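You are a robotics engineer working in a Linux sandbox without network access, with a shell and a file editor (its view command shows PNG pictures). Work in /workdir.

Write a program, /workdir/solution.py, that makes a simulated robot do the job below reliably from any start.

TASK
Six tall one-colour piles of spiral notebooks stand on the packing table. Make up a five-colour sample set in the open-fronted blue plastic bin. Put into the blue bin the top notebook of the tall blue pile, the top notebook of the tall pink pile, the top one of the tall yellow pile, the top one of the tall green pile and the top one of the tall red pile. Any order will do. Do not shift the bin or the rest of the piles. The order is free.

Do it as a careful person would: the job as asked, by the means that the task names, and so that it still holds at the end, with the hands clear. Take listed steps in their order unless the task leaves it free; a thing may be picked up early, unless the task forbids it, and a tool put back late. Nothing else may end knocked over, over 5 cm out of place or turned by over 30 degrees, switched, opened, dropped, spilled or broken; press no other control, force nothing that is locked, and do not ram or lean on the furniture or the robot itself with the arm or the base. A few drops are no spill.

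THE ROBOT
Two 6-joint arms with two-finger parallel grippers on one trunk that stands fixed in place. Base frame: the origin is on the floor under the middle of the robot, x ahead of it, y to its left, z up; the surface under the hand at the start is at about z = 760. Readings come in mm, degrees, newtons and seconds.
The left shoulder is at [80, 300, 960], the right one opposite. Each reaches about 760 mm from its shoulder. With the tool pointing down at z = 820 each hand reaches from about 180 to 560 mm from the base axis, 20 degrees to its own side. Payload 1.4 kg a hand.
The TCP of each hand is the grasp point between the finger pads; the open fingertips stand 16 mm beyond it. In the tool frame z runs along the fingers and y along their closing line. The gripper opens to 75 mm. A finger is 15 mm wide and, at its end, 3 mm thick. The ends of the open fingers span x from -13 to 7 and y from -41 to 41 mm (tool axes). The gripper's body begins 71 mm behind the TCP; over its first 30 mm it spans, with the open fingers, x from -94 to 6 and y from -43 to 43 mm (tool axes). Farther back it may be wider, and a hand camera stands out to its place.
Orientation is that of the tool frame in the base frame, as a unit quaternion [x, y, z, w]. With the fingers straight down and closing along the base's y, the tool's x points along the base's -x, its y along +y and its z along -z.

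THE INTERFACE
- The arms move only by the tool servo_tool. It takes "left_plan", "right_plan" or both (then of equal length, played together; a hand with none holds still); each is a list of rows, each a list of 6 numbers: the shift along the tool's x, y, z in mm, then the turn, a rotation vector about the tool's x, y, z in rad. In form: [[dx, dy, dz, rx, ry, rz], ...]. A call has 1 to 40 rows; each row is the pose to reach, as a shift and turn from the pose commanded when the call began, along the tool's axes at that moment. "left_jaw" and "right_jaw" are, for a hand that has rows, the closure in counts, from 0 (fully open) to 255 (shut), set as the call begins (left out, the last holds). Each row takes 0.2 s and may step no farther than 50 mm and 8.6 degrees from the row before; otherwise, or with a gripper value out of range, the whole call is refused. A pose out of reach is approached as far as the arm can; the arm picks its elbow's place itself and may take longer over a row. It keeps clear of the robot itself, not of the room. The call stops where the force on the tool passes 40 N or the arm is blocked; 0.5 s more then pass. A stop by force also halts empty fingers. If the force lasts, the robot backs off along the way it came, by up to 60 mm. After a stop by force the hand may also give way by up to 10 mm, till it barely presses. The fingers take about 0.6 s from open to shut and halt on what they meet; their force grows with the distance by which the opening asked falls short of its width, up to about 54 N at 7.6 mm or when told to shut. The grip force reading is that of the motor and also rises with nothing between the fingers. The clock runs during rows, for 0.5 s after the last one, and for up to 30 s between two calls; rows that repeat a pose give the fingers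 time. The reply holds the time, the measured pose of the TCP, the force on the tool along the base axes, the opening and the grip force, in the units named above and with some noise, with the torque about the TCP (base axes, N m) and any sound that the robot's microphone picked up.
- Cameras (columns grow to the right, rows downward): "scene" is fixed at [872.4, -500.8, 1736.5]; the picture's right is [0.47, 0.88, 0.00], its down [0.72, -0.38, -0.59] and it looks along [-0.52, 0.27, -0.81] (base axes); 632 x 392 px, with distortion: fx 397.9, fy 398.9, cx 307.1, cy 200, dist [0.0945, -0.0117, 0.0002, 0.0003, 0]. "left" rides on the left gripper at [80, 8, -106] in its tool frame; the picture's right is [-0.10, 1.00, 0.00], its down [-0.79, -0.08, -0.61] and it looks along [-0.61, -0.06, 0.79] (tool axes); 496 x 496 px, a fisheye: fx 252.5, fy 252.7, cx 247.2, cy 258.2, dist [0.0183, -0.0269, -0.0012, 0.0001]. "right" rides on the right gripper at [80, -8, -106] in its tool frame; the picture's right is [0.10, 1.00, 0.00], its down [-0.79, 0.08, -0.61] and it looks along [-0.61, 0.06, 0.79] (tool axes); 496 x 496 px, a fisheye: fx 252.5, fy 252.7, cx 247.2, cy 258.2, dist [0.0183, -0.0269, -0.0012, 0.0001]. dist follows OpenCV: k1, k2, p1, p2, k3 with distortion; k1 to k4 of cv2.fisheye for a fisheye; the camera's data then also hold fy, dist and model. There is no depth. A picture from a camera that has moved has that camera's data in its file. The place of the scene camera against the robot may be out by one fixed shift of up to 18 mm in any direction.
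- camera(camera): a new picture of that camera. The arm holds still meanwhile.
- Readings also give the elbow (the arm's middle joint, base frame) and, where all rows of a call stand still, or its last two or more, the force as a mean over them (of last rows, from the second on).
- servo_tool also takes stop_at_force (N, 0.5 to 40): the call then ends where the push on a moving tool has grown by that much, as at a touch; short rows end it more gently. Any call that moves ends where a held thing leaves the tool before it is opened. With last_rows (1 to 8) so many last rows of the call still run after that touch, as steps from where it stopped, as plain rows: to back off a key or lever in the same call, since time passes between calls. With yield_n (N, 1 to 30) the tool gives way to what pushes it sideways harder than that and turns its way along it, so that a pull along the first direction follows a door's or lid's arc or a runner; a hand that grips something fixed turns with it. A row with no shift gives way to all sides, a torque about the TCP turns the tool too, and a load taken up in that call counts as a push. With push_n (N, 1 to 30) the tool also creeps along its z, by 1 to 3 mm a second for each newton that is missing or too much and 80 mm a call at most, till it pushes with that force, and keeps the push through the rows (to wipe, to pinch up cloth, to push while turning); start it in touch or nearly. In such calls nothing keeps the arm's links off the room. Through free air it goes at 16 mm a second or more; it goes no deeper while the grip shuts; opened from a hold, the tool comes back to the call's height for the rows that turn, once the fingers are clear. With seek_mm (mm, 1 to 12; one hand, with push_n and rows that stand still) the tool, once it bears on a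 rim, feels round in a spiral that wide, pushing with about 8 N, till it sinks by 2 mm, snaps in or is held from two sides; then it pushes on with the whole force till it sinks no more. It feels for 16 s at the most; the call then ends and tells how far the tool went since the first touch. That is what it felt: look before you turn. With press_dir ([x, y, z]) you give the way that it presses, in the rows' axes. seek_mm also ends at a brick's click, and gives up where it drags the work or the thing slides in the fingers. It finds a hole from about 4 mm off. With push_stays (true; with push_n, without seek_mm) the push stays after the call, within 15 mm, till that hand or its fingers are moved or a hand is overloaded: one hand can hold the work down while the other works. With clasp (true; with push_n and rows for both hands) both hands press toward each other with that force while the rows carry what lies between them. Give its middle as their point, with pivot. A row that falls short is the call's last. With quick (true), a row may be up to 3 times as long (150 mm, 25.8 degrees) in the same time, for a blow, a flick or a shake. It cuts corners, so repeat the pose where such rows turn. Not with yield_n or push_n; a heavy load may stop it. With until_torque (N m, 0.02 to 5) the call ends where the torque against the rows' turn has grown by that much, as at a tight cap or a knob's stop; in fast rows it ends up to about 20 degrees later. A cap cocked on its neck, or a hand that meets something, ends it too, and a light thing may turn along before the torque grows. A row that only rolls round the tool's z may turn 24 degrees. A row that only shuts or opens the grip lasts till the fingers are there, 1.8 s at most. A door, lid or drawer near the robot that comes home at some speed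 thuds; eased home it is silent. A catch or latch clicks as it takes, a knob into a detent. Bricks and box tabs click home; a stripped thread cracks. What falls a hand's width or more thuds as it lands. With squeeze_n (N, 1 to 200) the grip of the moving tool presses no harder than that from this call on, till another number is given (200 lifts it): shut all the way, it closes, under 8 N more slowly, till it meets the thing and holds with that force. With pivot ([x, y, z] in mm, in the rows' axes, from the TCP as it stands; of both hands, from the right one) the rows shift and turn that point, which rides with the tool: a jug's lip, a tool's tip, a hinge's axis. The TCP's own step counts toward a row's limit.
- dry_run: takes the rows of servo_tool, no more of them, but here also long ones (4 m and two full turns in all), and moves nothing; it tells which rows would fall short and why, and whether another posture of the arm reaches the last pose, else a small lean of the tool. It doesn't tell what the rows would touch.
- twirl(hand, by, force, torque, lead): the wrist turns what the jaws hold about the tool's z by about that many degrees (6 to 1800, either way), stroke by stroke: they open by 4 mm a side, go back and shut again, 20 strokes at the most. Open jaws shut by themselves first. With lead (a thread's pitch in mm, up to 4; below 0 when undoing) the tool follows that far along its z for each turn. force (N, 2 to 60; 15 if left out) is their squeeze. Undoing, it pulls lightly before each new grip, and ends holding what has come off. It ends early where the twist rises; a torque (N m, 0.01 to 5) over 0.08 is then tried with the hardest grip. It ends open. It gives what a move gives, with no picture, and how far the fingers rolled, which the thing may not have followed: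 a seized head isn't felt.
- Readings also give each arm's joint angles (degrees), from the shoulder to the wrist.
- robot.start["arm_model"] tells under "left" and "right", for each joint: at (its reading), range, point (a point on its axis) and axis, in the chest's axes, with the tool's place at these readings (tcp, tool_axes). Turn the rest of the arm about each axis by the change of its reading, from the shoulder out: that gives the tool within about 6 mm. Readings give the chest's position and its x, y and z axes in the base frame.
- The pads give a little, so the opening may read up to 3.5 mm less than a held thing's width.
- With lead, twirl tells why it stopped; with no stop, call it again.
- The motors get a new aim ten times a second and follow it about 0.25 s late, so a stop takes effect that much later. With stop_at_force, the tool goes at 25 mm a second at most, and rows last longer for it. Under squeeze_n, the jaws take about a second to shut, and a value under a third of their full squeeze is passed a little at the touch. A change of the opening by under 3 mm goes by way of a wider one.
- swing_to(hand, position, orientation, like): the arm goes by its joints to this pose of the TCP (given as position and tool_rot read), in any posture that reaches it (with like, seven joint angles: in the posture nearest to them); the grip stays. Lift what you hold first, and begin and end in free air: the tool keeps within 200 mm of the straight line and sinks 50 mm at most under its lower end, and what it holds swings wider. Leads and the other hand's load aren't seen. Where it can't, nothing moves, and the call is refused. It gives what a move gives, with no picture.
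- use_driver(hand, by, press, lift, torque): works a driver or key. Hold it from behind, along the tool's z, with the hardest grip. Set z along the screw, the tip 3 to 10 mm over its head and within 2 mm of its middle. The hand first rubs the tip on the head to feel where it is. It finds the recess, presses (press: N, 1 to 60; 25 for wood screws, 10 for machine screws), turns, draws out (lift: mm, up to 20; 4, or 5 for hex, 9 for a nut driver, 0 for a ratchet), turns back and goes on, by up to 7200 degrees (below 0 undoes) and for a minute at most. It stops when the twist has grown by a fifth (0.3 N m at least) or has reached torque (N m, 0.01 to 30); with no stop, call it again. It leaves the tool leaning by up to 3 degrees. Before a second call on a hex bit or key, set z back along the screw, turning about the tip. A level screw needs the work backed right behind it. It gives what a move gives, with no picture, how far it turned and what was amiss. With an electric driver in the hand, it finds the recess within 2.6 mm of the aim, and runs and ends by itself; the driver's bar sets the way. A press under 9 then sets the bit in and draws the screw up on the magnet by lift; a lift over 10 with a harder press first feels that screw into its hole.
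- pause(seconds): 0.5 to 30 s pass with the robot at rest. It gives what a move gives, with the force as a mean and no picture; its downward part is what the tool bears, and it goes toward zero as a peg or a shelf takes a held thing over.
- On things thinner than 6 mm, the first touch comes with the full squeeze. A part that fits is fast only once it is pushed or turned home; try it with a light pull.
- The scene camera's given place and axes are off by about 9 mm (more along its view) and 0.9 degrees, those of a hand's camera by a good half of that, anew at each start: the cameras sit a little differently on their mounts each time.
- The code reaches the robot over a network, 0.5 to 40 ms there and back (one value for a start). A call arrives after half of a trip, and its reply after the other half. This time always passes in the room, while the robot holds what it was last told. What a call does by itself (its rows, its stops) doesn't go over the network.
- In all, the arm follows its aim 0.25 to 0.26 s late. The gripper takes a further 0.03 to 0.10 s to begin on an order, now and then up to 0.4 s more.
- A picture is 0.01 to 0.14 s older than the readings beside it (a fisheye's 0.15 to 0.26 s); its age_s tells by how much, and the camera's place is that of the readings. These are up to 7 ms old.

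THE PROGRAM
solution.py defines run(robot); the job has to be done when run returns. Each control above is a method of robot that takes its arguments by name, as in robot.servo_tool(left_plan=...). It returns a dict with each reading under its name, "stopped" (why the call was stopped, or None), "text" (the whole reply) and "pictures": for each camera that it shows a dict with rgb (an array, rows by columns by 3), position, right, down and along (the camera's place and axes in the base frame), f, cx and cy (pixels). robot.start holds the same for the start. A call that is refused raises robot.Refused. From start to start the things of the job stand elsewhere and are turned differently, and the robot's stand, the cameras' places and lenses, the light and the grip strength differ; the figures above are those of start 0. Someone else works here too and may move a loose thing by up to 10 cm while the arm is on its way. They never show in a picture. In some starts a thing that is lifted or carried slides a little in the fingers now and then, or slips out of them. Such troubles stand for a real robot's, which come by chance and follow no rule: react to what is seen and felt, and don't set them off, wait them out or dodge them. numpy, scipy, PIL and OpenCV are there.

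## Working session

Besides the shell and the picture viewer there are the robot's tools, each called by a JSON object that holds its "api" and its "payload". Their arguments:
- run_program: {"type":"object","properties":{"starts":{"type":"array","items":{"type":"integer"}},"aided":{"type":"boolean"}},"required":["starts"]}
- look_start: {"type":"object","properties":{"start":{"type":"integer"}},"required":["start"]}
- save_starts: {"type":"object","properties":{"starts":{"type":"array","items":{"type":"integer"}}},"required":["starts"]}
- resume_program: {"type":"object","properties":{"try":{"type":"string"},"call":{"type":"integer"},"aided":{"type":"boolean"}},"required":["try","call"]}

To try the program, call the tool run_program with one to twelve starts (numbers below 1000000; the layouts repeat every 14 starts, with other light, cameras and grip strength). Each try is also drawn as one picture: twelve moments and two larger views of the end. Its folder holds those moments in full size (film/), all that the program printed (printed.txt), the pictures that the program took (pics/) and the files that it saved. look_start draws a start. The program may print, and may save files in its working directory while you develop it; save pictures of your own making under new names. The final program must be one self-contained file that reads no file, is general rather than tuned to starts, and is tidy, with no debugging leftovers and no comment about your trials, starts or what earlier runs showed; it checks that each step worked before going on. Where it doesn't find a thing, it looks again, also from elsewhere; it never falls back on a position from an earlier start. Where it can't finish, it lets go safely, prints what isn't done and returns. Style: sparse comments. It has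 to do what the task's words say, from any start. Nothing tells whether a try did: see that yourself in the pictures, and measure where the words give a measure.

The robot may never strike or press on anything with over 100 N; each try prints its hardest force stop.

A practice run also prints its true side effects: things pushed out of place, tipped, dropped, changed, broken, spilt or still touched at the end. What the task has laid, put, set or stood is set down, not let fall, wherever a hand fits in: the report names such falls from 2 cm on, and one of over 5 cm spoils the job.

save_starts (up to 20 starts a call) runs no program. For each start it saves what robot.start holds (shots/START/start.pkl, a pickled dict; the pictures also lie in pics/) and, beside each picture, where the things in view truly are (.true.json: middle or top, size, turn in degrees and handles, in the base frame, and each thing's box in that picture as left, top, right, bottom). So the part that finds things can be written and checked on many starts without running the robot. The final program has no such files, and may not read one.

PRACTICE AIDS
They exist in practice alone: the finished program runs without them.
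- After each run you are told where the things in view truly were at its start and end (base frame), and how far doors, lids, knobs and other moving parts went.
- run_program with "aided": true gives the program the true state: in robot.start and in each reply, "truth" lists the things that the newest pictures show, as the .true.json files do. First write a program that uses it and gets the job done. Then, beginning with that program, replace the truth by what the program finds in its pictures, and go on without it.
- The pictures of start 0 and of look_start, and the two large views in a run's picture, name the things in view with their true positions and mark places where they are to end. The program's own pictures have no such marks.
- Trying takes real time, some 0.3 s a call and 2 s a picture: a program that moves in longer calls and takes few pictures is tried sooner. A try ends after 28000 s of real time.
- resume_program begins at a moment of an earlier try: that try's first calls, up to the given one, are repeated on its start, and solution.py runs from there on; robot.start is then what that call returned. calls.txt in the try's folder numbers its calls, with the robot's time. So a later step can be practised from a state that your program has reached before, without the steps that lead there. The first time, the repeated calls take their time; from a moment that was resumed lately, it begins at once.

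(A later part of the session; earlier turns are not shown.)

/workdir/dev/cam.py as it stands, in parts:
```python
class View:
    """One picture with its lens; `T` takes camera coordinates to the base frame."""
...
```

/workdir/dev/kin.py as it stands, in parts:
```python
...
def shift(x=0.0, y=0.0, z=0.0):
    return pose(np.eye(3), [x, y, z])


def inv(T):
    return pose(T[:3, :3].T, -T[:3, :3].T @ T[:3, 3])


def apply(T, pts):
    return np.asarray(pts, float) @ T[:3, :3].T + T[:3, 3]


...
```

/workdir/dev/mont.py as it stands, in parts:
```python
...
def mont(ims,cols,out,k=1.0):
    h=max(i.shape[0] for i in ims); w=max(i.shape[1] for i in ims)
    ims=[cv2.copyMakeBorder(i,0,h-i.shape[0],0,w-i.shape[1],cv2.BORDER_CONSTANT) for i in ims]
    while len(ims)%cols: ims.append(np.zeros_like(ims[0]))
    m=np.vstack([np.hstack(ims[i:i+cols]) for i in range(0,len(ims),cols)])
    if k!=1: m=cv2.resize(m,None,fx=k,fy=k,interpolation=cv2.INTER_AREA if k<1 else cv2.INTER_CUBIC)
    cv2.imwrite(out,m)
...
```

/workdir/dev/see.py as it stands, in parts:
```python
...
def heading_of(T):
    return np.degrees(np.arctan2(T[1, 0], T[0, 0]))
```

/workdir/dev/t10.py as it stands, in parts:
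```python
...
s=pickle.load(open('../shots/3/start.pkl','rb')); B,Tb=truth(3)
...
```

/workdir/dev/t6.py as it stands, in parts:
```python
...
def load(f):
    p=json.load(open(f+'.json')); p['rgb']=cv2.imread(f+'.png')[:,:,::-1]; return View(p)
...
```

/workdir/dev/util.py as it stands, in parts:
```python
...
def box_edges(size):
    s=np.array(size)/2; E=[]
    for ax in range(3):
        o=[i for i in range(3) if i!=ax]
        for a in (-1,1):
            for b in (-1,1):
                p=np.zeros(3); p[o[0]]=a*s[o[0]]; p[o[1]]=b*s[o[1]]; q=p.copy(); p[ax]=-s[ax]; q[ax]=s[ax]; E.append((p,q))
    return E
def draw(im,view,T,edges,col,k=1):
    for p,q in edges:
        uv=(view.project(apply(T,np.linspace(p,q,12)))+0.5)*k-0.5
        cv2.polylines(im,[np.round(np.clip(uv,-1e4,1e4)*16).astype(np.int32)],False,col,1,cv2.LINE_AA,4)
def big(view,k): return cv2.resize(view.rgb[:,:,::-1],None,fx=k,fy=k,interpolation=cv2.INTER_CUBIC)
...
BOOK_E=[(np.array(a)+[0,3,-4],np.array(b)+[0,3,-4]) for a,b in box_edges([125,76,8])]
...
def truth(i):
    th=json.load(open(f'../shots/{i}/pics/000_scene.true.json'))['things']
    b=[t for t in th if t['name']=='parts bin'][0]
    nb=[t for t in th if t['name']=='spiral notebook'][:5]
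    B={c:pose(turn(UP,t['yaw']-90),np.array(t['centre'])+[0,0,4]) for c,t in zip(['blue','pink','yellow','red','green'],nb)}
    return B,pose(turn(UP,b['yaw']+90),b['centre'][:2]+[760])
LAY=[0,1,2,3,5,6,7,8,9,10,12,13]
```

View /workdir/start0/pics/000_scene.png

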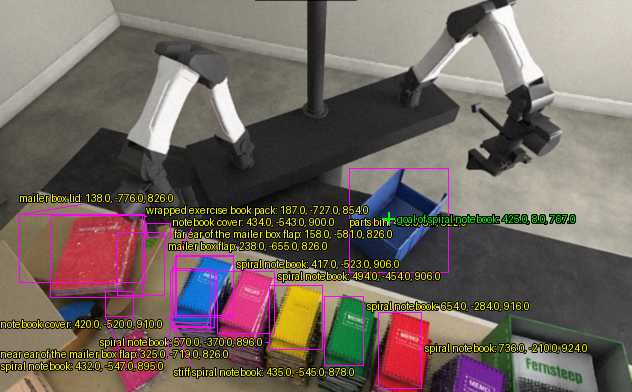

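```bash
cd /workdir; ls runs/006_start3 runs/006_start3/pics runs/006_start3/film; cat runs/006_start3/printed.txt | head -50; cat dev/mont.py; python3 -c "
import json
for i in [0,3]:
    th=json.load(open(f'shots/{i}/pics/000_scene.true.json'))
    for t in th['things']: print(i,{k:v for k,v in t.items() if k!='box'})
"
```

```text
runs/006_start3:
calls.txt
film
film.png
log.pkl
pics
printed.txt
solution.py

runs/006_start3/film:
00_0s.png
01_5s.png
02_11s.png
03_11s.png
04_17s.png
05_22s.png
06_30s.png
07_36s.png
08_42s.png
09_42s.png
10_48s.png
11_50s.png

runs/006_start3/pics:
000_left.json
000_left.png
000_right.json
000_right.png
000_scene.json
000_scene.png
005_left.json
005_left.png
008_left.json
008_left.png
011_left.json
011_left.png
016_left.json
016_left.png
020_left.json
020_left.png
024_left.json
024_left.png
027_left.json
027_left.png
030_left.json
030_left.png
035_left.json
035_left.png
038_left.json
038_left.png
041_left.json
041_left.png
046_left.json
046_left.png
050_left.json
050_left.png
054_left.json
054_left.png
058_left.json
058_left.png
== notebook 3 steep
gap 8.0 51.6
gap 7.7
  held {'name': 'spiral notebook', 'centre': [718.0, 260.0, 972.0], 'size': [82.0, 125.0, 12.0], 'yaw': 87.0, 'tilt': 27, 'foot_top_z': [938.0, 1006.0]} [-21.7  -1.1  66.8]
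[ 2.2 -2.2  4.1 -0.6 -1.3  0.2]
[([414.0, 47.0, 827.0], 78)]
[]
   [([399.0, 61.0, 822.0], 0), ([383.0, 60.0, 769.0], 1)]
== notebook 4 drop
gap 7.7 51.6
gap 7.7
  held {'name': 'spiral notebook', 'centre': [722.0, 370.0, 980.0], 'size': [82.0, 125.0, 12.0], 'yaw': 90.0, 'tilt': 27, 'foot_top_z': [946.0, 1014.0]} [-20.7  -0.4  67.3]
[ 1.3  0.1  1.4 -0.1 -0.1  0.1]
[]
   [([399.0, 61.0, 822.0], 0), ([425.0, 65.0, 778.0], 3), ([383.0, 60.0, 769.0], 1)]
import sys,cv2,numpy as np
def mont(ims,cols,out,k=1.0):
    h=max(i.shape[0] for i in ims); w=max(i.shape[1] for i in ims)
    ims=[cv2.copyMakeBorder(i,0,h-i.shape[0],0,w-i.shape[1],cv2.BORDER_CONSTANT) for i in ims]
    while len(ims)%cols: ims.append(np.zeros_like(ims[0]))
    m=np.vstack([np.hstack(ims[i:i+cols]) for i in range(0,len(ims),cols)])
    if k!=1: m=cv2.resize(m,None,fx=k,fy=k,interpolation=cv2.INTER_AREA if k<1 else cv2.INTER_CUBIC)
    cv2.imwrite(out,m)
if __name__=='__main__':
    mont([cv2.imread(f) for f in sys.argv[4:]],int(sys.argv[2]),sys.argv[1],float(sys.argv[3]))
0 {'name': 'spiral notebook', 'centre': [417.0, -523.0, 906.0], 'size': [82.0, 125.0, 12.0], 'yaw': 45.0, 'tilt': 1, 'foot_top_z': [899.0, 913.0]}
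0 {'name': 'parts bin', 'centre': [425.0, 8.0, 822.0], 'size': [150.0, 235.0, 125.0], 'yaw': -159.0, 'tilt': 0, 'foot_top_z': [760.0, 885.0], 'handles': [[385.0, 115.0, 825.0]]}
0 {'name': 'spiral notebook', 'centre': [494.0, -454.0, 906.0], 'size': [82.0, 125.0, 12.0], 'yaw': 45.0, 'tilt': 1, 'foot_top_z': [899.0, 913.0]}
0 {'name': 'spiral notebook', 'centre': [570.0, -370.0, 896.0], 'size': [82.0, 125.0, 12.0], 'yaw': 45.0, 'tilt': 2, 'foot_top_z': [889.0, 903.0]}
0 {'name': 'spiral notebook', 'centre': [736.0, -210.0, 924.0], 'size': [82.0, 125.0, 12.0], 'yaw': 45.0, 'tilt': 1, 'foot_top_z': [917.0, 931.0]}
0 {'name': 'spiral notebook', 'centre': [654.0, -284.0, 916.0], 'size': [82.0, 125.0, 12.0], 'yaw': 45.0, 'tilt': 4, 'foot_top_z': [907.0, 925.0]}
0 {'name': 'far ear of the mailer box flap', 'centre': [158.0, -581.0, 826.0], 'handles': [[137.0, -564.0, 826.0]], 'moves': 'turns', 'axis': [-0.64, -0.77, 0.0], 'pivot': [155.0, -625.0, 826.0], 'now': 0.0, 'shut_open': [95.0, 0.0]}
0 {'name': 'mailer box flap', 'centre': [238.0, -655.0, 826.0], 'handles': [[257.0, -632.0, 826.0]], 'moves': 'turns', 'axis': [-0.77, 0.64, 0.0], 'pivot': [219.0, -678.0, 826.0], 'now': 0.1, 'shut_open': [100.0, 0.0]}
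0 {'name': 'wrapped exercise book pack', 'centre': [187.0, -727.0, 854.0], 'size': [152.0, 202.0, 35.0], 'yaw': -113.0, 'tilt': 0, 'foot_top_z': [837.0, 872.0]}
0 {'name': 'exercise book', 'centre': [163.0, -739.0, 832.0], 'size': [152.0, 202.0, 9.0], 'yaw': -115.0, 'tilt': 0, 'foot_top_z': [828.0, 837.0]}
0 {'name': 'notebook cover', 'centre': [420.0, -520.0, 910.0], 'handles': [[446.0, -495.0, 909.0]], 'moves': 'turns', 'axis': [0.71, -0.71, 0.01], 'pivot': [392.0, -548.0, 907.0], 'now': -0.0, 'shut_open': [0.0, 185.0]}
0 {'name': 'near ear of the mailer box flap', 'centre': [325.0, -719.0, 826.0], 'handles': [[347.0, -737.0, 826.0]], 'moves': 'turns', 'axis': [0.64, 0.77, 0.0], 'pivot': [283.0, -731.0, 826.0], 'now': 0.0, 'shut_open': [95.0, 0.0]}
0 {'name': 'mailer box lid', 'centre': [138.0, -776.0, 826.0], 'handles': [[219.0, -678.0, 828.0]], 'moves': 'turns', 'axis': [0.77, -0.64, 0.0], 'pivot': [57.0, -874.0, 826.0], 'now': -0.0, 'shut_open': [0.0, 170.0]}
0 {'name': 'spiral notebook', 'centre': [432.0, -547.0, 895.0], 'size': [82.0, 125.0, 12.0], 'yaw': 55.0, 'tilt': 2, 'foot_top_z': [888.0, 903.0]}
0 {'name': 'stiff spiral notebook', 'centre': [435.0, -545.0, 878.0], 'size': [82.0, 125.0, 12.0], 'yaw': 55.0, 'tilt': 2, 'foot_top_z': [870.0, 886.0]}
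0 {'name': 'notebook cover', 'centre': [434.0, -543.0, 900.0], 'handles': [[455.0, -513.0, 901.0]], 'moves': 'turns', 'axis': [0.82, -0.57, 0.0], 'pivot': [412.0, -575.0, 894.0], 'now': -0.0, 'shut_open': [0.0, 185.0]}
3 {'name': 'spiral notebook', 'centre': [715.0, -75.0, 906.0], 'size': [82.0, 125.0, 12.0], 'yaw': 90.0, 'tilt': 1, 'foot_top_z': [899.0, 913.0]}
3 {'name': 'parts bin', 'centre': [399.0, 61.0, 822.0], 'size': [150.0, 235.0, 125.0], 'yaw': -113.0, 'tilt': 0, 'foot_top_z': [760.0, 885.0], 'handles': [[293.0, 105.0, 825.0]]}
3 {'name': 'spiral notebook', 'centre': [720.0, 28.0, 906.0], 'size': [82.0, 125.0, 12.0], 'yaw': 90.0, 'tilt': 1, 'foot_top_z': [899.0, 913.0]}
3 {'name': 'spiral notebook', 'centre': [715.0, 142.0, 896.0], 'size': [82.0, 125.0, 12.0], 'yaw': 90.0, 'tilt': 2, 'foot_top_z': [889.0, 903.0]}
3 {'name': 'spiral notebook', 'centre': [719.0, 372.0, 924.0], 'size': [82.0, 125.0, 12.0], 'yaw': 90.0, 'tilt': 1, 'foot_top_z': [917.0, 931.0]}
3 {'name': 'spiral notebook', 'centre': [714.0, 262.0, 916.0], 'size': [82.0, 125.0, 12.0], 'yaw': 90.0, 'tilt': 4, 'foot_top_z': [907.0, 925.0]}
3 {'name': 'far ear of the mailer box flap', 'centre': [572.0, -299.0, 826.0], 'handles': [[545.0, -302.0, 826.0]], 'moves': 'turns', 'axis': [0.1, -1.0, 0.0], 'pivot': [601.0, -333.0, 826.0], 'now': 0.0, 'shut_open': [95.0, 0.0]}
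3 {'name': 'mailer box flap', 'centre': [681.0, -295.0, 826.0], 'handles': [[678.0, -265.0, 826.0]], 'moves': 'turns', 'axis': [-1.0, -0.1, 0.0], 'pivot': [684.0, -325.0, 826.0], 'now': 0.1, 'shut_open': [100.0, 0.0]}
3 {'name': 'wrapped exercise book pack', 'centre': [696.0, -382.0, 854.0], 'size': [152.0, 202.0, 35.0], 'yaw': -68.0, 'tilt': 0, 'foot_top_z': [837.0, 872.0]}
3 {'name': 'exercise book', 'centre': [688.0, -407.0, 832.0], 'size': [152.0, 202.0, 9.0], 'yaw': -70.0, 'tilt': 0, 'foot_top_z': [828.0, 837.0]}
3 {'name': 'notebook cover', 'centre': [714.0, 267.0, 919.0], 'handles': [[714.0, 303.0, 917.0]], 'moves': 'turns', 'axis': [1.0, 0.0, 0.0], 'pivot': [714.0, 227.0, 918.0], 'now': -0.0, 'shut_open': [0.0, 185.0]}
3 {'name': 'notebook cover', 'centre': [719.0, 376.0, 928.0], 'handles': [[719.0, 412.0, 927.0]], 'moves': 'turns', 'axis': [1.0, 0.0, 0.0], 'pivot': [719.0, 337.0, 925.0], 'now': -0.0, 'shut_open': [0.0, 185.0]}
3 {'name': 'spiral notebook', 'centre': [732.0, 278.0, 896.0], 'size': [82.0, 125.0, 12.0], 'yaw': -90.0, 'tilt': 1, 'foot_top_z': [889.0, 903.0]}
3 {'name': 'notebook cover', 'centre': [732.0, 273.0, 900.0], 'handles': [[732.0, 237.0, 901.0]], 'moves': 'turns', 'axis': [-1.0, 0.0, 0.0], 'pivot': [732.0, 312.0, 895.0], 'now': -0.0, 'shut_open': [0.0, 185.0]}
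3 {'name': 'stiff spiral notebook', 'centre': [733.0, 277.0, 878.0], 'size': [82.0, 125.0, 12.0], 'yaw': -88.0, 'tilt': 1, 'foot_top_z': [871.0, 886.0]}
3 {'name': 'mailer box lid', 'centre': [696.0, -451.0, 826.0], 'handles': [[684.0, -325.0, 828.0]], 'moves': 'turns', 'axis': [1.0, 0.1, 0.0], 'pivot': [708.0, -577.0, 826.0], 'now': -0.0, 'shut_open': [0.0, 170.0]}
```

```bash
cd /workdir/dev; python3 mont.py ../tmp/all_scene.png 3 1 $(for i in 0 1 2 3 5 6 7 8 9 10 12 13; do echo ../shots/$i/pics/000_scene.png; done); python3 t5.py
```

```text
 0 r+1  13   8  -5 -15 -90 |  17   3 -11 -21 -90 |  m-90 d  0 p60 ; m 27 d-10 p60 ;
 0 r-1  19  36  35  31 -90 |  27  44  43  16 -90 |  m-90 d  0 p60 ; m-28 d-20 p70 ;
 1 l+1 -90 -90  32  37  31 | -90 -90  10  39  32 |  m 16 d 20 p60 ; m-90 d  0 p60 ;
 1 l-1 -90  -1  15  22  28 | -90 -90  12  20  28 |  m 46 d  0 p60 ; m-90 d  0 p60 ;
 1 r+1  23  17  11 -90 -90 |  21  14 -90 -90 -90 |  m-19 d 20 p42 ; m 33 d  0 p60 ;
 1 r-1  36  36 -90 -90 -90 |  39  17 -90 -90 -90 |  m-22 d 20 p60 ; m-13 d-20 p70 ;
 2 r+1  20  16   5  -4 -11 |  26  13   0 -11 -90 |  m-54 d 20 p60 ; m-90 d  0 p60 ;
 2 r-1  23  35  43  36 -90 |  31  44  50  32 -90 |  m  3 d 20 p60 ; m-62 d-20 p60 ;
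 3 l+1 -90  23  38  32  26 | -90 -90  39  33  25 |  m 43 d  0 p60 ; m-90 d  0 p60 ;
 3 l-1   2  15  21  27  33 | -90  11  19  27  35 |  m 14 d  0 p60 ; m-90 d  0 p60 ;
 3 r+1  17  12 -90 -90 -90 |  14 -90 -90 -90 -90 |  m-27 d 20 p60 ; m-90 d  0 p60 ;
 3 r-1  39 -90 -90 -90 -90 |  21 -90 -90 -90 -90 |  m 26 d 10 p60 ; m-90 d  0 p60 ;
 5 l+1 -90   9  35  29  23 | -90 -90  23  29  20 |  m 42 d  0 p60 ; m-90 d  0 p60 ;
 5 l-1 -90  18  24  30  32 | -90  -2  23  29   8 |  m 17 d-10 p60 ; m-90 d  0 p60 ;
 5 r+1  15 -90 -90 -90 -90 | -90 -90 -90 -90 -90 |  m  0 d 20 p42 ; m-90 d  0 p60 ;
 6 l+1 -90  23  38  32  26 | -90 -90  39  33  25 |  m 22 d-10 p60 ; m-26 d  0 p50 ;
 6 l-1   2  15  21  27  33 | -90  11  19  27  35 |  m-28 d 20 p42 ; m -6 d 20 p60 ;
 6 r+1  17  12 -90 -90 -90 |  14 -90 -90 -90 -90 |  m 32 d  0 p50 ; m-90 d  0 p60 ;
 6 r-1  39 -90 -90 -90 -90 |  21 -90 -90 -90 -90 |  m 25 d  0 p50 ; m-90 d  0 p60 ;
 7 l+1  -8  38  35  29  23 | -90  19  37  29  21 |  m-90 d  0 p60 ; m 30 d  0 p60 ;
 7 l-1  12  17  24  30  36 |  -1  14  22  31  38 |  m-90 d  0 p60 ; m 27 d  0 p60 ;
 7 r+1  14 -11 -90 -90 -90 |  10 -90 -90 -90 -90 |  m-90 d  0 p60 ; m-90 d  0 p60 ;
 7 r-1  24 -90 -90 -90 -90 | -90 -90 -90 -90 -90 |  m-90 d  0 p60 ; m-90 d  0 p60 ;
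 8 l+1 -90  23  38  32  26 | -90 -90  39  33  25 |  m 20 d-10 p60 ; m-27 d  0 p50 ;
 8 l-1   2  15  21  27  33 | -90  11  19  27  35 |  m-27 d 20 p42 ; m -5 d 20 p60 ;
 8 r+1  17  12 -90 -90 -90 |  14 -90 -90 -90 -90 |  m 23 d  0 p60 ; m-90 d  0 p60 ;
 8 r-1  39 -90 -90 -90 -90 |  21 -90 -90 -90 -90 |  m 34 d  0 p60 ; m-90 d  0 p60 ;
 9 l+1 -90 -90  40  34  28 | -90 -90  28  36  28 |  m-17 d 20 p60 ; m-90 d  0 p60 ;
 9 l-1 -90  12  18  25  31 | -90  -6  15  24  32 |  m 31 d  0 p60 ; m-27 d-20 p42 ;
 9 r+1  20  14 -90 -90 -90 |  17  10 -90 -90 -90 |  m-90 d  0 p60 ; m 44 d  0 p60 ;
 9 r-1  39  21 -90 -90 -90 |  34 -90 -90 -90 -90 |  m-90 d  0 p60 ; m 10 d-20 p60 ;
10 r+1  13   8  -5 -15 -90 |  17   3 -11 -21 -90 |  m-90 d  0 p60 ; m 16 d  0 p60 ;
10 r-1  19  36  35  31 -90 |  27  44  43  16 -90 |  m-90 d  0 p60 ; m 23 d  0 p60 ;
12 l+1 -90 -90  32  37  31 | -90 -90  10  39  32 |  m 20 d 20 p60 ; m-90 d  0 p60 ;
12 l-1 -90  -1  15  22  28 | -90 -90  12  20  28 |  m 27 d  0 p60 ; m-90 d  0 p60 ;
12 r+1  23  17  11 -90 -90 |  21  14 -90 -90 -90 |  m-21 d 10 p42 ; m 15 d  0 p60 ;
12 r-1  36  36 -90 -90 -90 |  39  17 -90 -90 -90 |  m-10 d 20 p60 ; m-32 d 20 p42 ;
13 r+1  22  14   5  -3 -90 |  21  11  -0 -10 -90 |  m-29 d 20 p60 ; m-90 d  0 p60 ;
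13 r-1  37  45  44   7 -90 |  40  49  49 -90 -90 |  m 15 d 20 p60 ; m-90 d  0 p60 ;
```

View /workdir/tmp/all_scene.png

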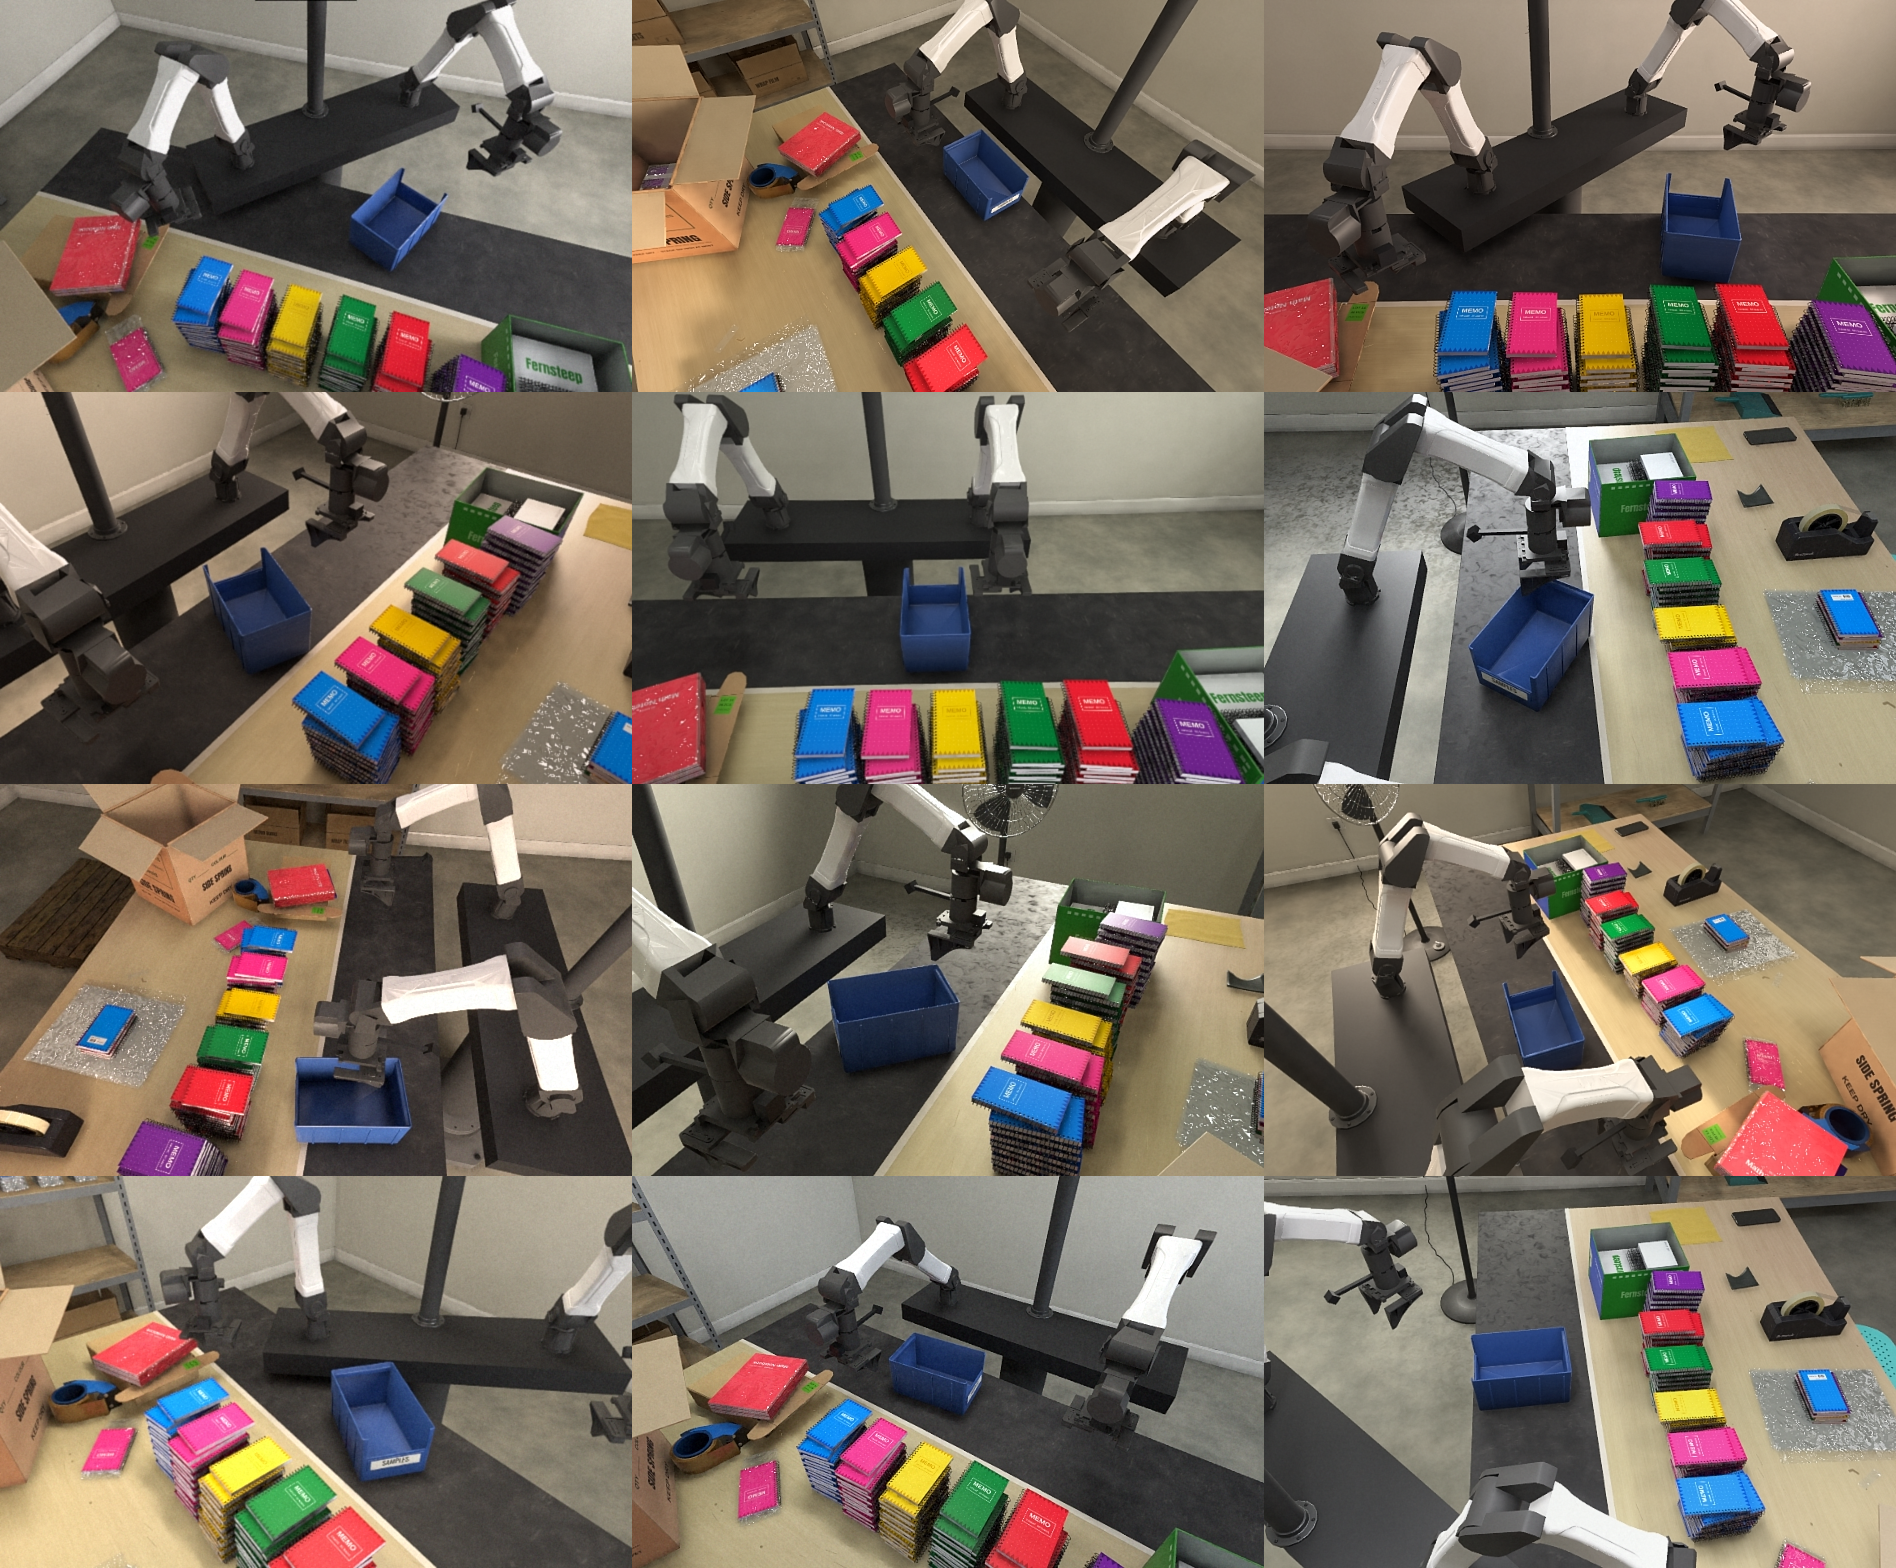

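```bash
cd /workdir/dev; python3 mont.py ../tmp/r6.png 4 0.9 $(for i in 005 008 011 016 020 024 027 030; do echo ../runs/006_start3/pics/${i}_left.png; done); cat t9.py t10.py; python3 - <<'E'
exec(open('kin.py').read()+open('cam.py').read()+open('see.py').read()+open('util.py').read())
for i in LAY:
    B,b=truth(i); s=pickle.load(open(f'../shots/{i}/start.pkl','rb'))
    print(i,'bin',b[:3,3],round(heading_of(b)),'L',s['left_position'],'R',s['right_position'],'blue',B['blue'][:3,3],'red',B['red'][:3,3], s['pictures']['scene']['position'])
E
```

```text
exec(open('kin.py').read()+open('cam.py').read()+open('see.py').read()+open('util.py').read())
import time
ims=[]
for i in LAY:
    s=pickle.load(open(f'../shots/{i}/start.pkl','rb')); v=View(s['pictures']['scene']); B,Tb=truth(i); im=big(v,1)
    t=time.time(); T,sc=find_bin(v,760,[60,60,10,1,1,40]); print(i,'bin %.2f'%sc,offset(Tb,T),'%.1fs'%(time.time()-t)); draw(im,v,T,BIN_E(),(0,255,255))
    out=''
    for c in HUES:
        f=notebook_places(v,c,(600,-100),600,[910],range(0,180,10),3)
        out+=' '+c[0]+' '+' '.join('%.2f:%.0f/%.0f'%(a,gap(b,B[c])[0],gap(b,B[c])[1]) for a,b in f)+' |'
        for a,b in f[:1]: draw(im,v,b,BOOK_E,(255,255,255))
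    print('   ',out,'%.1fs'%(time.time()-t)); ims.append(im)
mont(ims,3,'../tmp/a.png',0.8)
exec(open('kin.py').read()+open('cam.py').read()+open('see.py').read()+open('util.py').read())
import time
s=pickle.load(open('../shots/3/start.pkl','rb')); B,Tb=truth(3)
hc=HandCamera(s['pictures']['left'],reading(s,'left')); hc.view(s['pictures']['left'],reading(s,'left'),75)
ims=[]; rng=np.random.default_rng(0)
for f,c in [('004/005','yellow'),('004/008','yellow'),('004/011','yellow'),('004/047','green'),('004/051','green'),('004/054','green'),('004/090','red'),('004/093','red'),('004/096','red'),('003/045','yellow'),('003/004','pink'),('003/004','blue')]:
    p=loadpic('../runs/%s_start3/pics/%s_left'%tuple(f.split('/'))); tool=View(p).T@inv(hc.given)
    v=hc.view(p,tool,75); im=big(v,1.5); t=time.time()
    g=B[c][:3,3]+rng.normal(size=3)*[15,15,8]
    out=[]
    for sc,T in notebook_places(v,c,g,45,g[2]+np.array([-24,-12,0,12,24]),[-10,0,10],3):
        T2,s2=fit_notebook(v,c,T,[30,30,30,5,5,10]); out.append((s2,sc,T2,T))
    s2,sc,T2,T=max(out,key=lambda o:o[0])
    print(f,c,offset(hc.given,hc.mount)[:3],['%.2f>%.2f'%(o[1],o[0]) for o in out],offset(B[c],T2),'%.1fs'%(time.time()-t))
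    im[cv2.resize(v.free,None,fx=1.5,fy=1.5)<.5,2]+=40
    draw(im,v,T2,BOOK_E,(255,255,0),1.5); u=(v.project(T2[:3,3])*1.5).astype(int); u=np.clip(u,190,744-190); ims.append(im[u[1]-190:u[1]+190,u[0]-190:u[0]+190])
mont(ims,4,'../tmp/a.png')
ims=[]
for f,op in [('004/016',8),('004/020',8),('004/024',8),('004/062',8),('004/067',8),('004/085',75),('004/105',8),('004/113',75)]:
    p=loadpic('../runs/%s_start3/pics/%s_left'%tuple(f.split('/'))); tool=View(p).T@inv(hc.given)
    v=hc.view(p,tool,op); im=big(v,1); b=bin_blue(v)
    T,met=fit_bin(v,b,Tb@from_six([15,-15,5,0,0,.05]),[30,30,12,3,3,8]); print(f,'%.2f %.2f'%(met,bin_agreement(v,b,T)),offset(Tb,T))
    draw(im,v,T,BIN_E(),(0,255,255)); ims.append(im)
mont(ims,4,'../tmp/b.png',0.75)
0 bin [425.   8. 760.] -69 L [397.1, 299.3, 884.9] R [157.5, -538.4, 884.0] blue [ 417. -523.  910.] red [ 736. -210.  928.] [ 872.4 -500.8 1736.5]
1 bin [ 321. -118.  760.] -90 L [398.0, 300.8, 885.5] R [395.8, -302.4, 884.2] blue [ 715. -175.  910.] red [719. 272. 928.] [ 813.1  368.1 1683.1]
2 bin [492. -18. 760.] -55 L [398.1, 299.9, 885.2] R [190.7, -625.6, 880.4] blue [ 417. -594.  910.] red [ 736. -281.  928.] [ 907.7 -867.7 1533.8]
3 bin [399.  61. 760.] -23 L [397.5, 297.6, 886.9] R [399.3, -300.0, 886.1] blue [715. -75. 910.] red [719. 372. 928.] [ 946.8 -417.6 1530. ]
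5 bin [434. 160. 760.] 1 L [397.6, 302.8, 885.3] R [397.2, -299.5, 884.5] blue [765. -25. 910.] red [769. 422. 928.] [1193.5  170.9 1546.8]
6 bin [418. 184. 760.] 57 L [396.6, 300.9, 885.1] R [397.5, -300.0, 885.4] blue [715. -75. 910.] red [719. 372. 928.] [ 441.1 -472.3 1667.9]
7 bin [457. 362. 760.] -170 L [399.2, 299.5, 885.9] R [399.9, -300.5, 885.8] blue [715. -25. 910.] red [719. 422. 928.] [ 496.7  675.1 1634.4]
8 bin [390.  99. 760.] 45 L [398.2, 301.1, 886.8] R [394.3, -300.3, 885.2] blue [715. -75. 910.] red [719. 372. 928.] [ 832.5 -582.7 1438.8]
9 bin [392.  56. 760.] -95 L [397.2, 300.3, 885.3] R [396.9, -303.0, 884.5] blue [ 715. -125.  910.] red [719. 322. 928.] [ 241.9 -481.7 1640.8]
10 bin [ 344. -140.  760.] -161 L [397.6, 301.3, 884.8] R [159.1, -538.4, 883.5] blue [ 417. -523.  910.] red [ 736. -210.  928.] [1137.  -200.9 1511.8]
12 bin [ 374. -140.  760.] -83 L [397.1, 300.4, 885.0] R [496.3, -303.4, 873.8] blue [ 715. -175.  910.] red [719. 272. 928.] [1057.2  299.2 1503.2]
13 bin [530. -47. 760.] -43 L [395.7, 297.4, 886.4] R [189.5, -627.0, 881.0] blue [ 488. -594.  910.] red [ 806. -281.  928.] [ -30.  -663.6 1817.8]
```

View /workdir/tmp/r6.png

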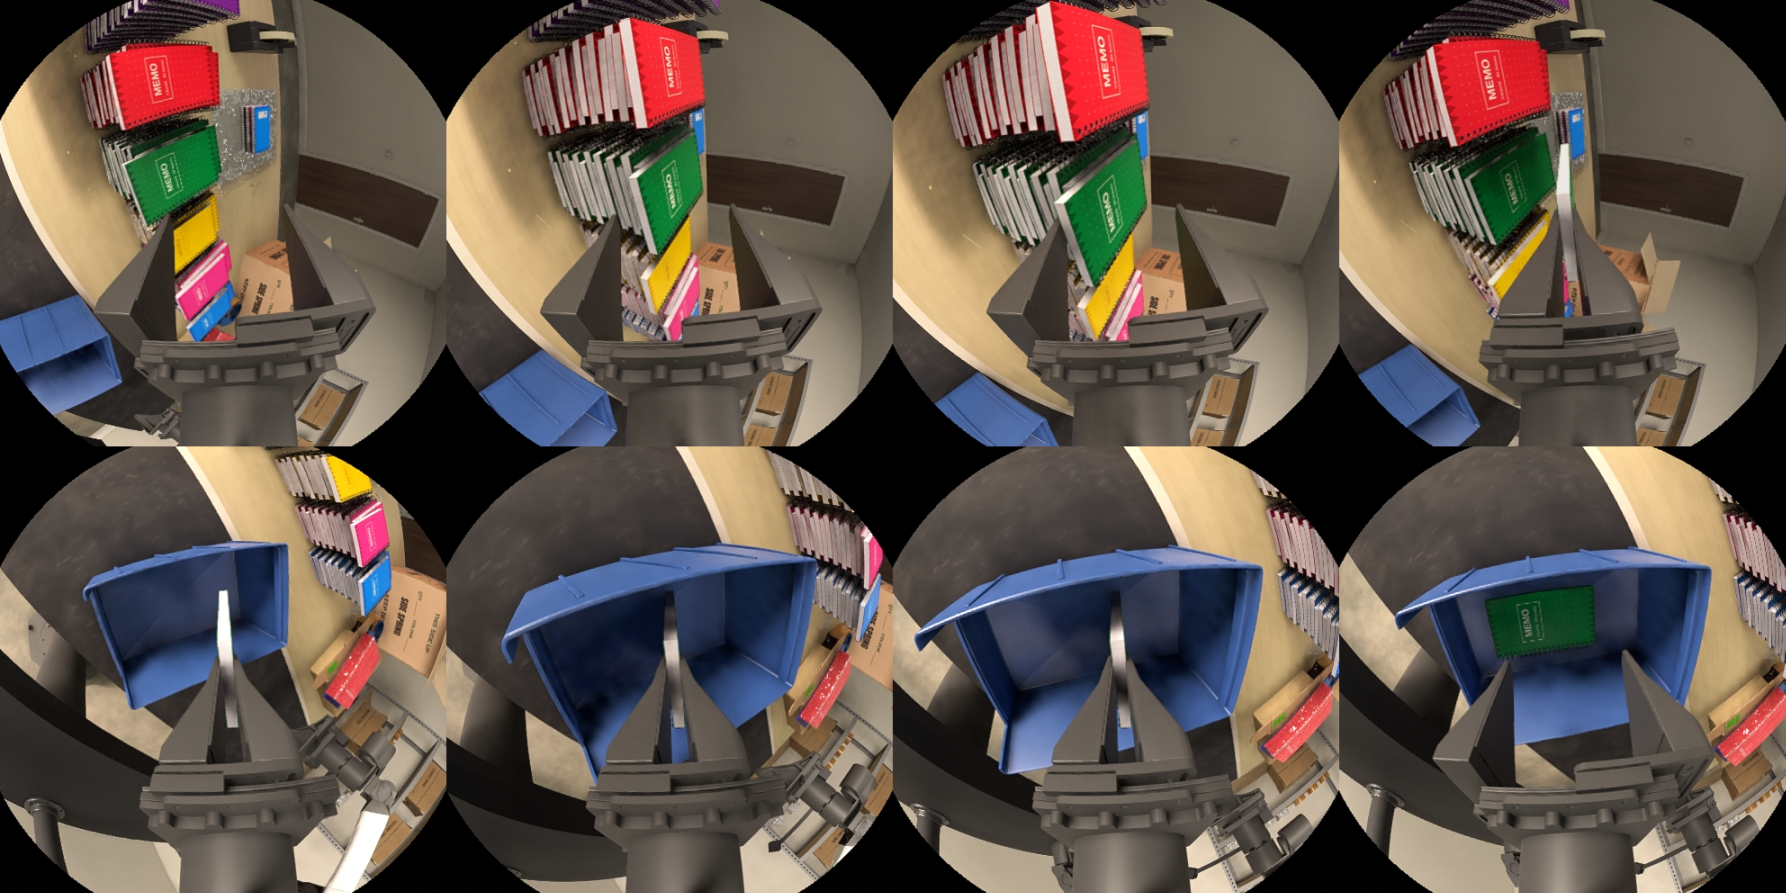

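View /workdir/runs/006_start3/film.png

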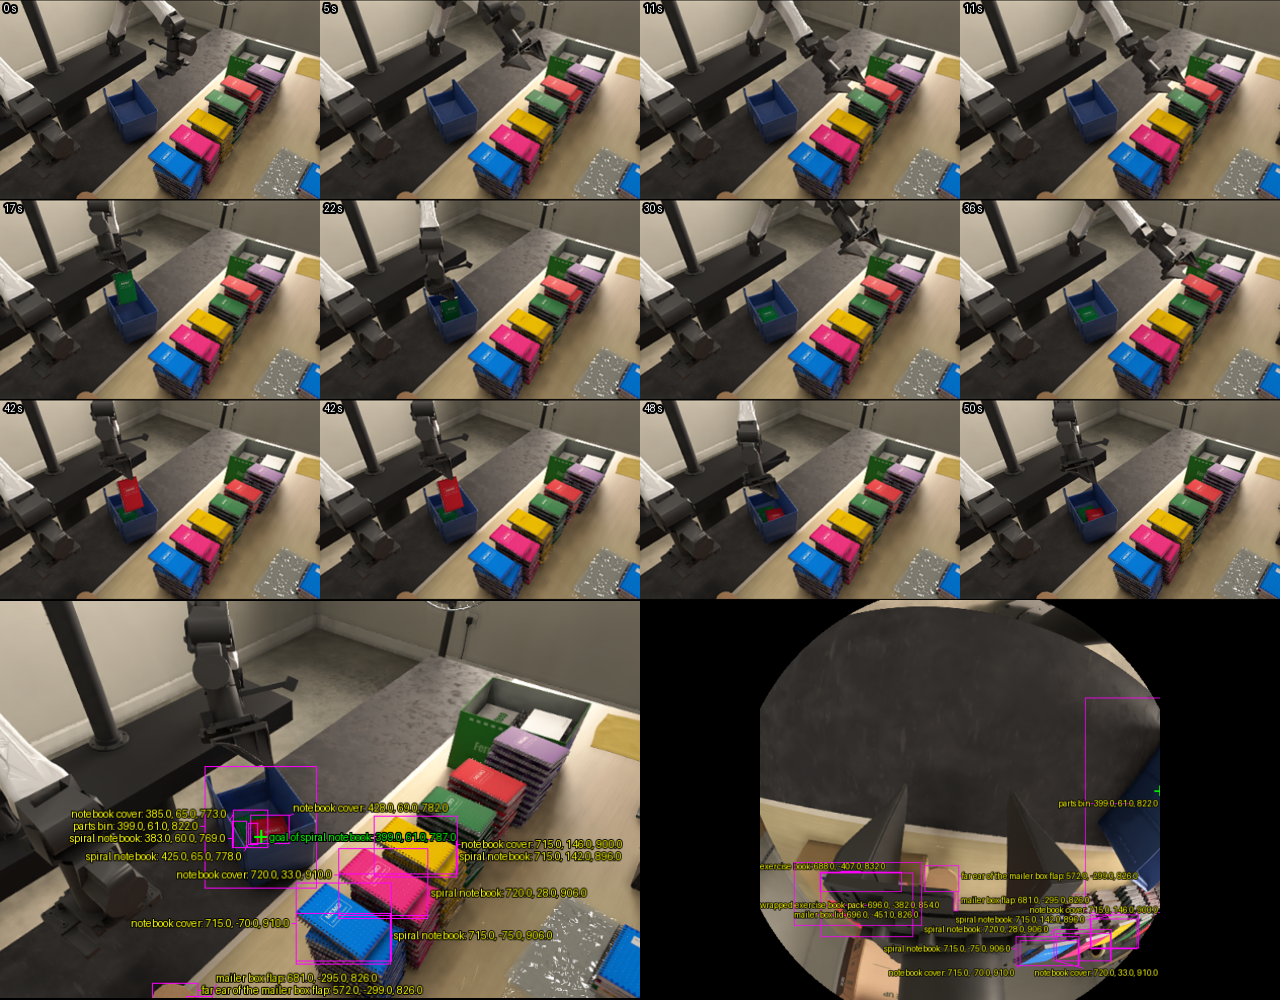

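```bash
cd /workdir/dev; python3 - <<'E'
exec(open('kin.py').read()+open('cam.py').read()+open('see.py').read()+open('util.py').read())
ims=[]
for i in [5,6,8,12]:
    B,b=truth(i); s=pickle.load(open(f'../shots/{i}/start.pkl','rb')); v=View(s['pictures']['scene']); im=big(v,1.5)
    draw(im,v,shift(10,0,870),box_edges([220,800,60]),(0,255,255),1.5)
    draw(im,v,B['red']@shift(20,130,25),BOOK_E,(255,255,0),1.5)
    draw(im,v,B['red']@shift(-125,0,-104),[(np.array([0,-900,0]),np.array([0,500,0]))],(0,0,255),1.5)
    ims.append(im)
mont(ims,2,'../tmp/a.png')
s=pickle.load(open(f'../shots/0/start.pkl','rb')); print([ (j['range']) for j in s['arm_model']['left']['joints']] if 'joints' in s['arm_model']['left'] else s['arm_model']['left'])
# second notebooks
import glob
for i in LAY:
    th=json.load(open(f'../shots/{i}/pics/000_scene.true.json'))['things']
    B,b=truth(i)
    for t in [t for t in th if 'spiral notebook' in t['name']][5:]:
        c=min(B,key=lambda c:np.linalg.norm(B[c][:3,3]-t['centre']))
        print(i,c,t['name'],apply(inv(B[c]),t['centre']),(t['yaw']-90-heading_of(B[c])+90)%180-90)
E
```

```text
{'at': [-0.03, 26.77, 0.0, 93.2, 60.06, 89.62, -0.27], 'range': [[-148.0, 173.0], [-88.0, 118.0], [0.0, 0.0], [2.0, 175.0], [-88.0, 88.0], [2.0, 178.0], [-118.0, 118.0]], 'point': [[60.0, 300.0, -40.9], [80.0, 300.0, 0.0], [80.0, 300.0, 0.0], [198.9, 300.0, 235.7], [441.1, 300.2, 165.3], [480.6, 300.2, 91.3], [441.0, 299.9, 56.0]], 'axis': [[0.0, 0.0, -1.0], [-0.0005, 1.0, 0.0], [0.0, 0.0, 0.0], [-0.0005, 1.0, 0.0], [-0.0005, 1.0, 0.0], [1.0, 0.0005, -0.0007], [0.0006, 0.0066, 1.0]], 'slides': [False, False, False, False, False, False, False], 'tcp': [397.0, 299.3, -75.0], 'tool_axes': [[-1.0, 0.0043, 0.0006], [0.0043, 1.0, -0.0066], [-0.0006, -0.0066, -1.0]]}
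0 blue spiral notebook [ 27.6  -6.4 -15. ] 10.0
0 blue stiff spiral notebook [ 28.3  -2.8 -32. ] 10.0
1 red stiff spiral notebook [ 25.  14. -58.] -2.0
1 red stiff spiral notebook [ 24.  -2. -32.] -2.0
1 red spiral notebook [ 25.  14. -23.] -4.0
1 red spiral notebook [ 24.  -3. -15.] -4.0
2 blue spiral notebook [ 27.6  -6.4 -15. ] 10.0
2 blue stiff spiral notebook [ 28.3  -2.8 -32. ] 10.0
3 green spiral notebook [ 18.  16. -24.] 0.0
3 green stiff spiral notebook [ 19.  15. -42.] 2.0
5 green spiral notebook [ 18.  16. -24.] 0.0
6 green spiral notebook [ 18.  16. -24.] 0.0
6 green stiff spiral notebook [ 19.  15. -42.] 2.0
6 green stiff spiral notebook [ 22.  15. -59.] 0.0
6 green stiff spiral notebook [ 21.  -1. -33.] 1.0
7 green spiral notebook [ 18.  16. -24.] 0.0
8 green spiral notebook [ 18.  16. -24.] 0.0
8 green stiff spiral notebook [ 19.  15. -42.] 2.0
8 green stiff spiral notebook [ 22.  15. -59.] 0.0
9 green spiral notebook [ 18.  16. -24.] 0.0
9 green stiff spiral notebook [ 19.  15. -42.] 2.0
9 red stiff spiral notebook [ 24.  -2. -32.] -2.0
10 blue spiral notebook [ 27.6  -6.4 -15. ] 10.0
10 blue stiff spiral notebook [ 28.3  -2.8 -32. ] 10.0
12 blue spiral notebook [ 27.  -6. -15.] 10.0
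12 blue stiff spiral notebook [ 28.  -3. -32.] 10.0
12 blue stiff spiral notebook [ 30.  -1. -49.] 10.0
13 blue spiral notebook [ 26.9  -7.1 -15. ] 10.0
13 blue stiff spiral notebook [ 27.6  -3.5 -32. ] 10.0
```

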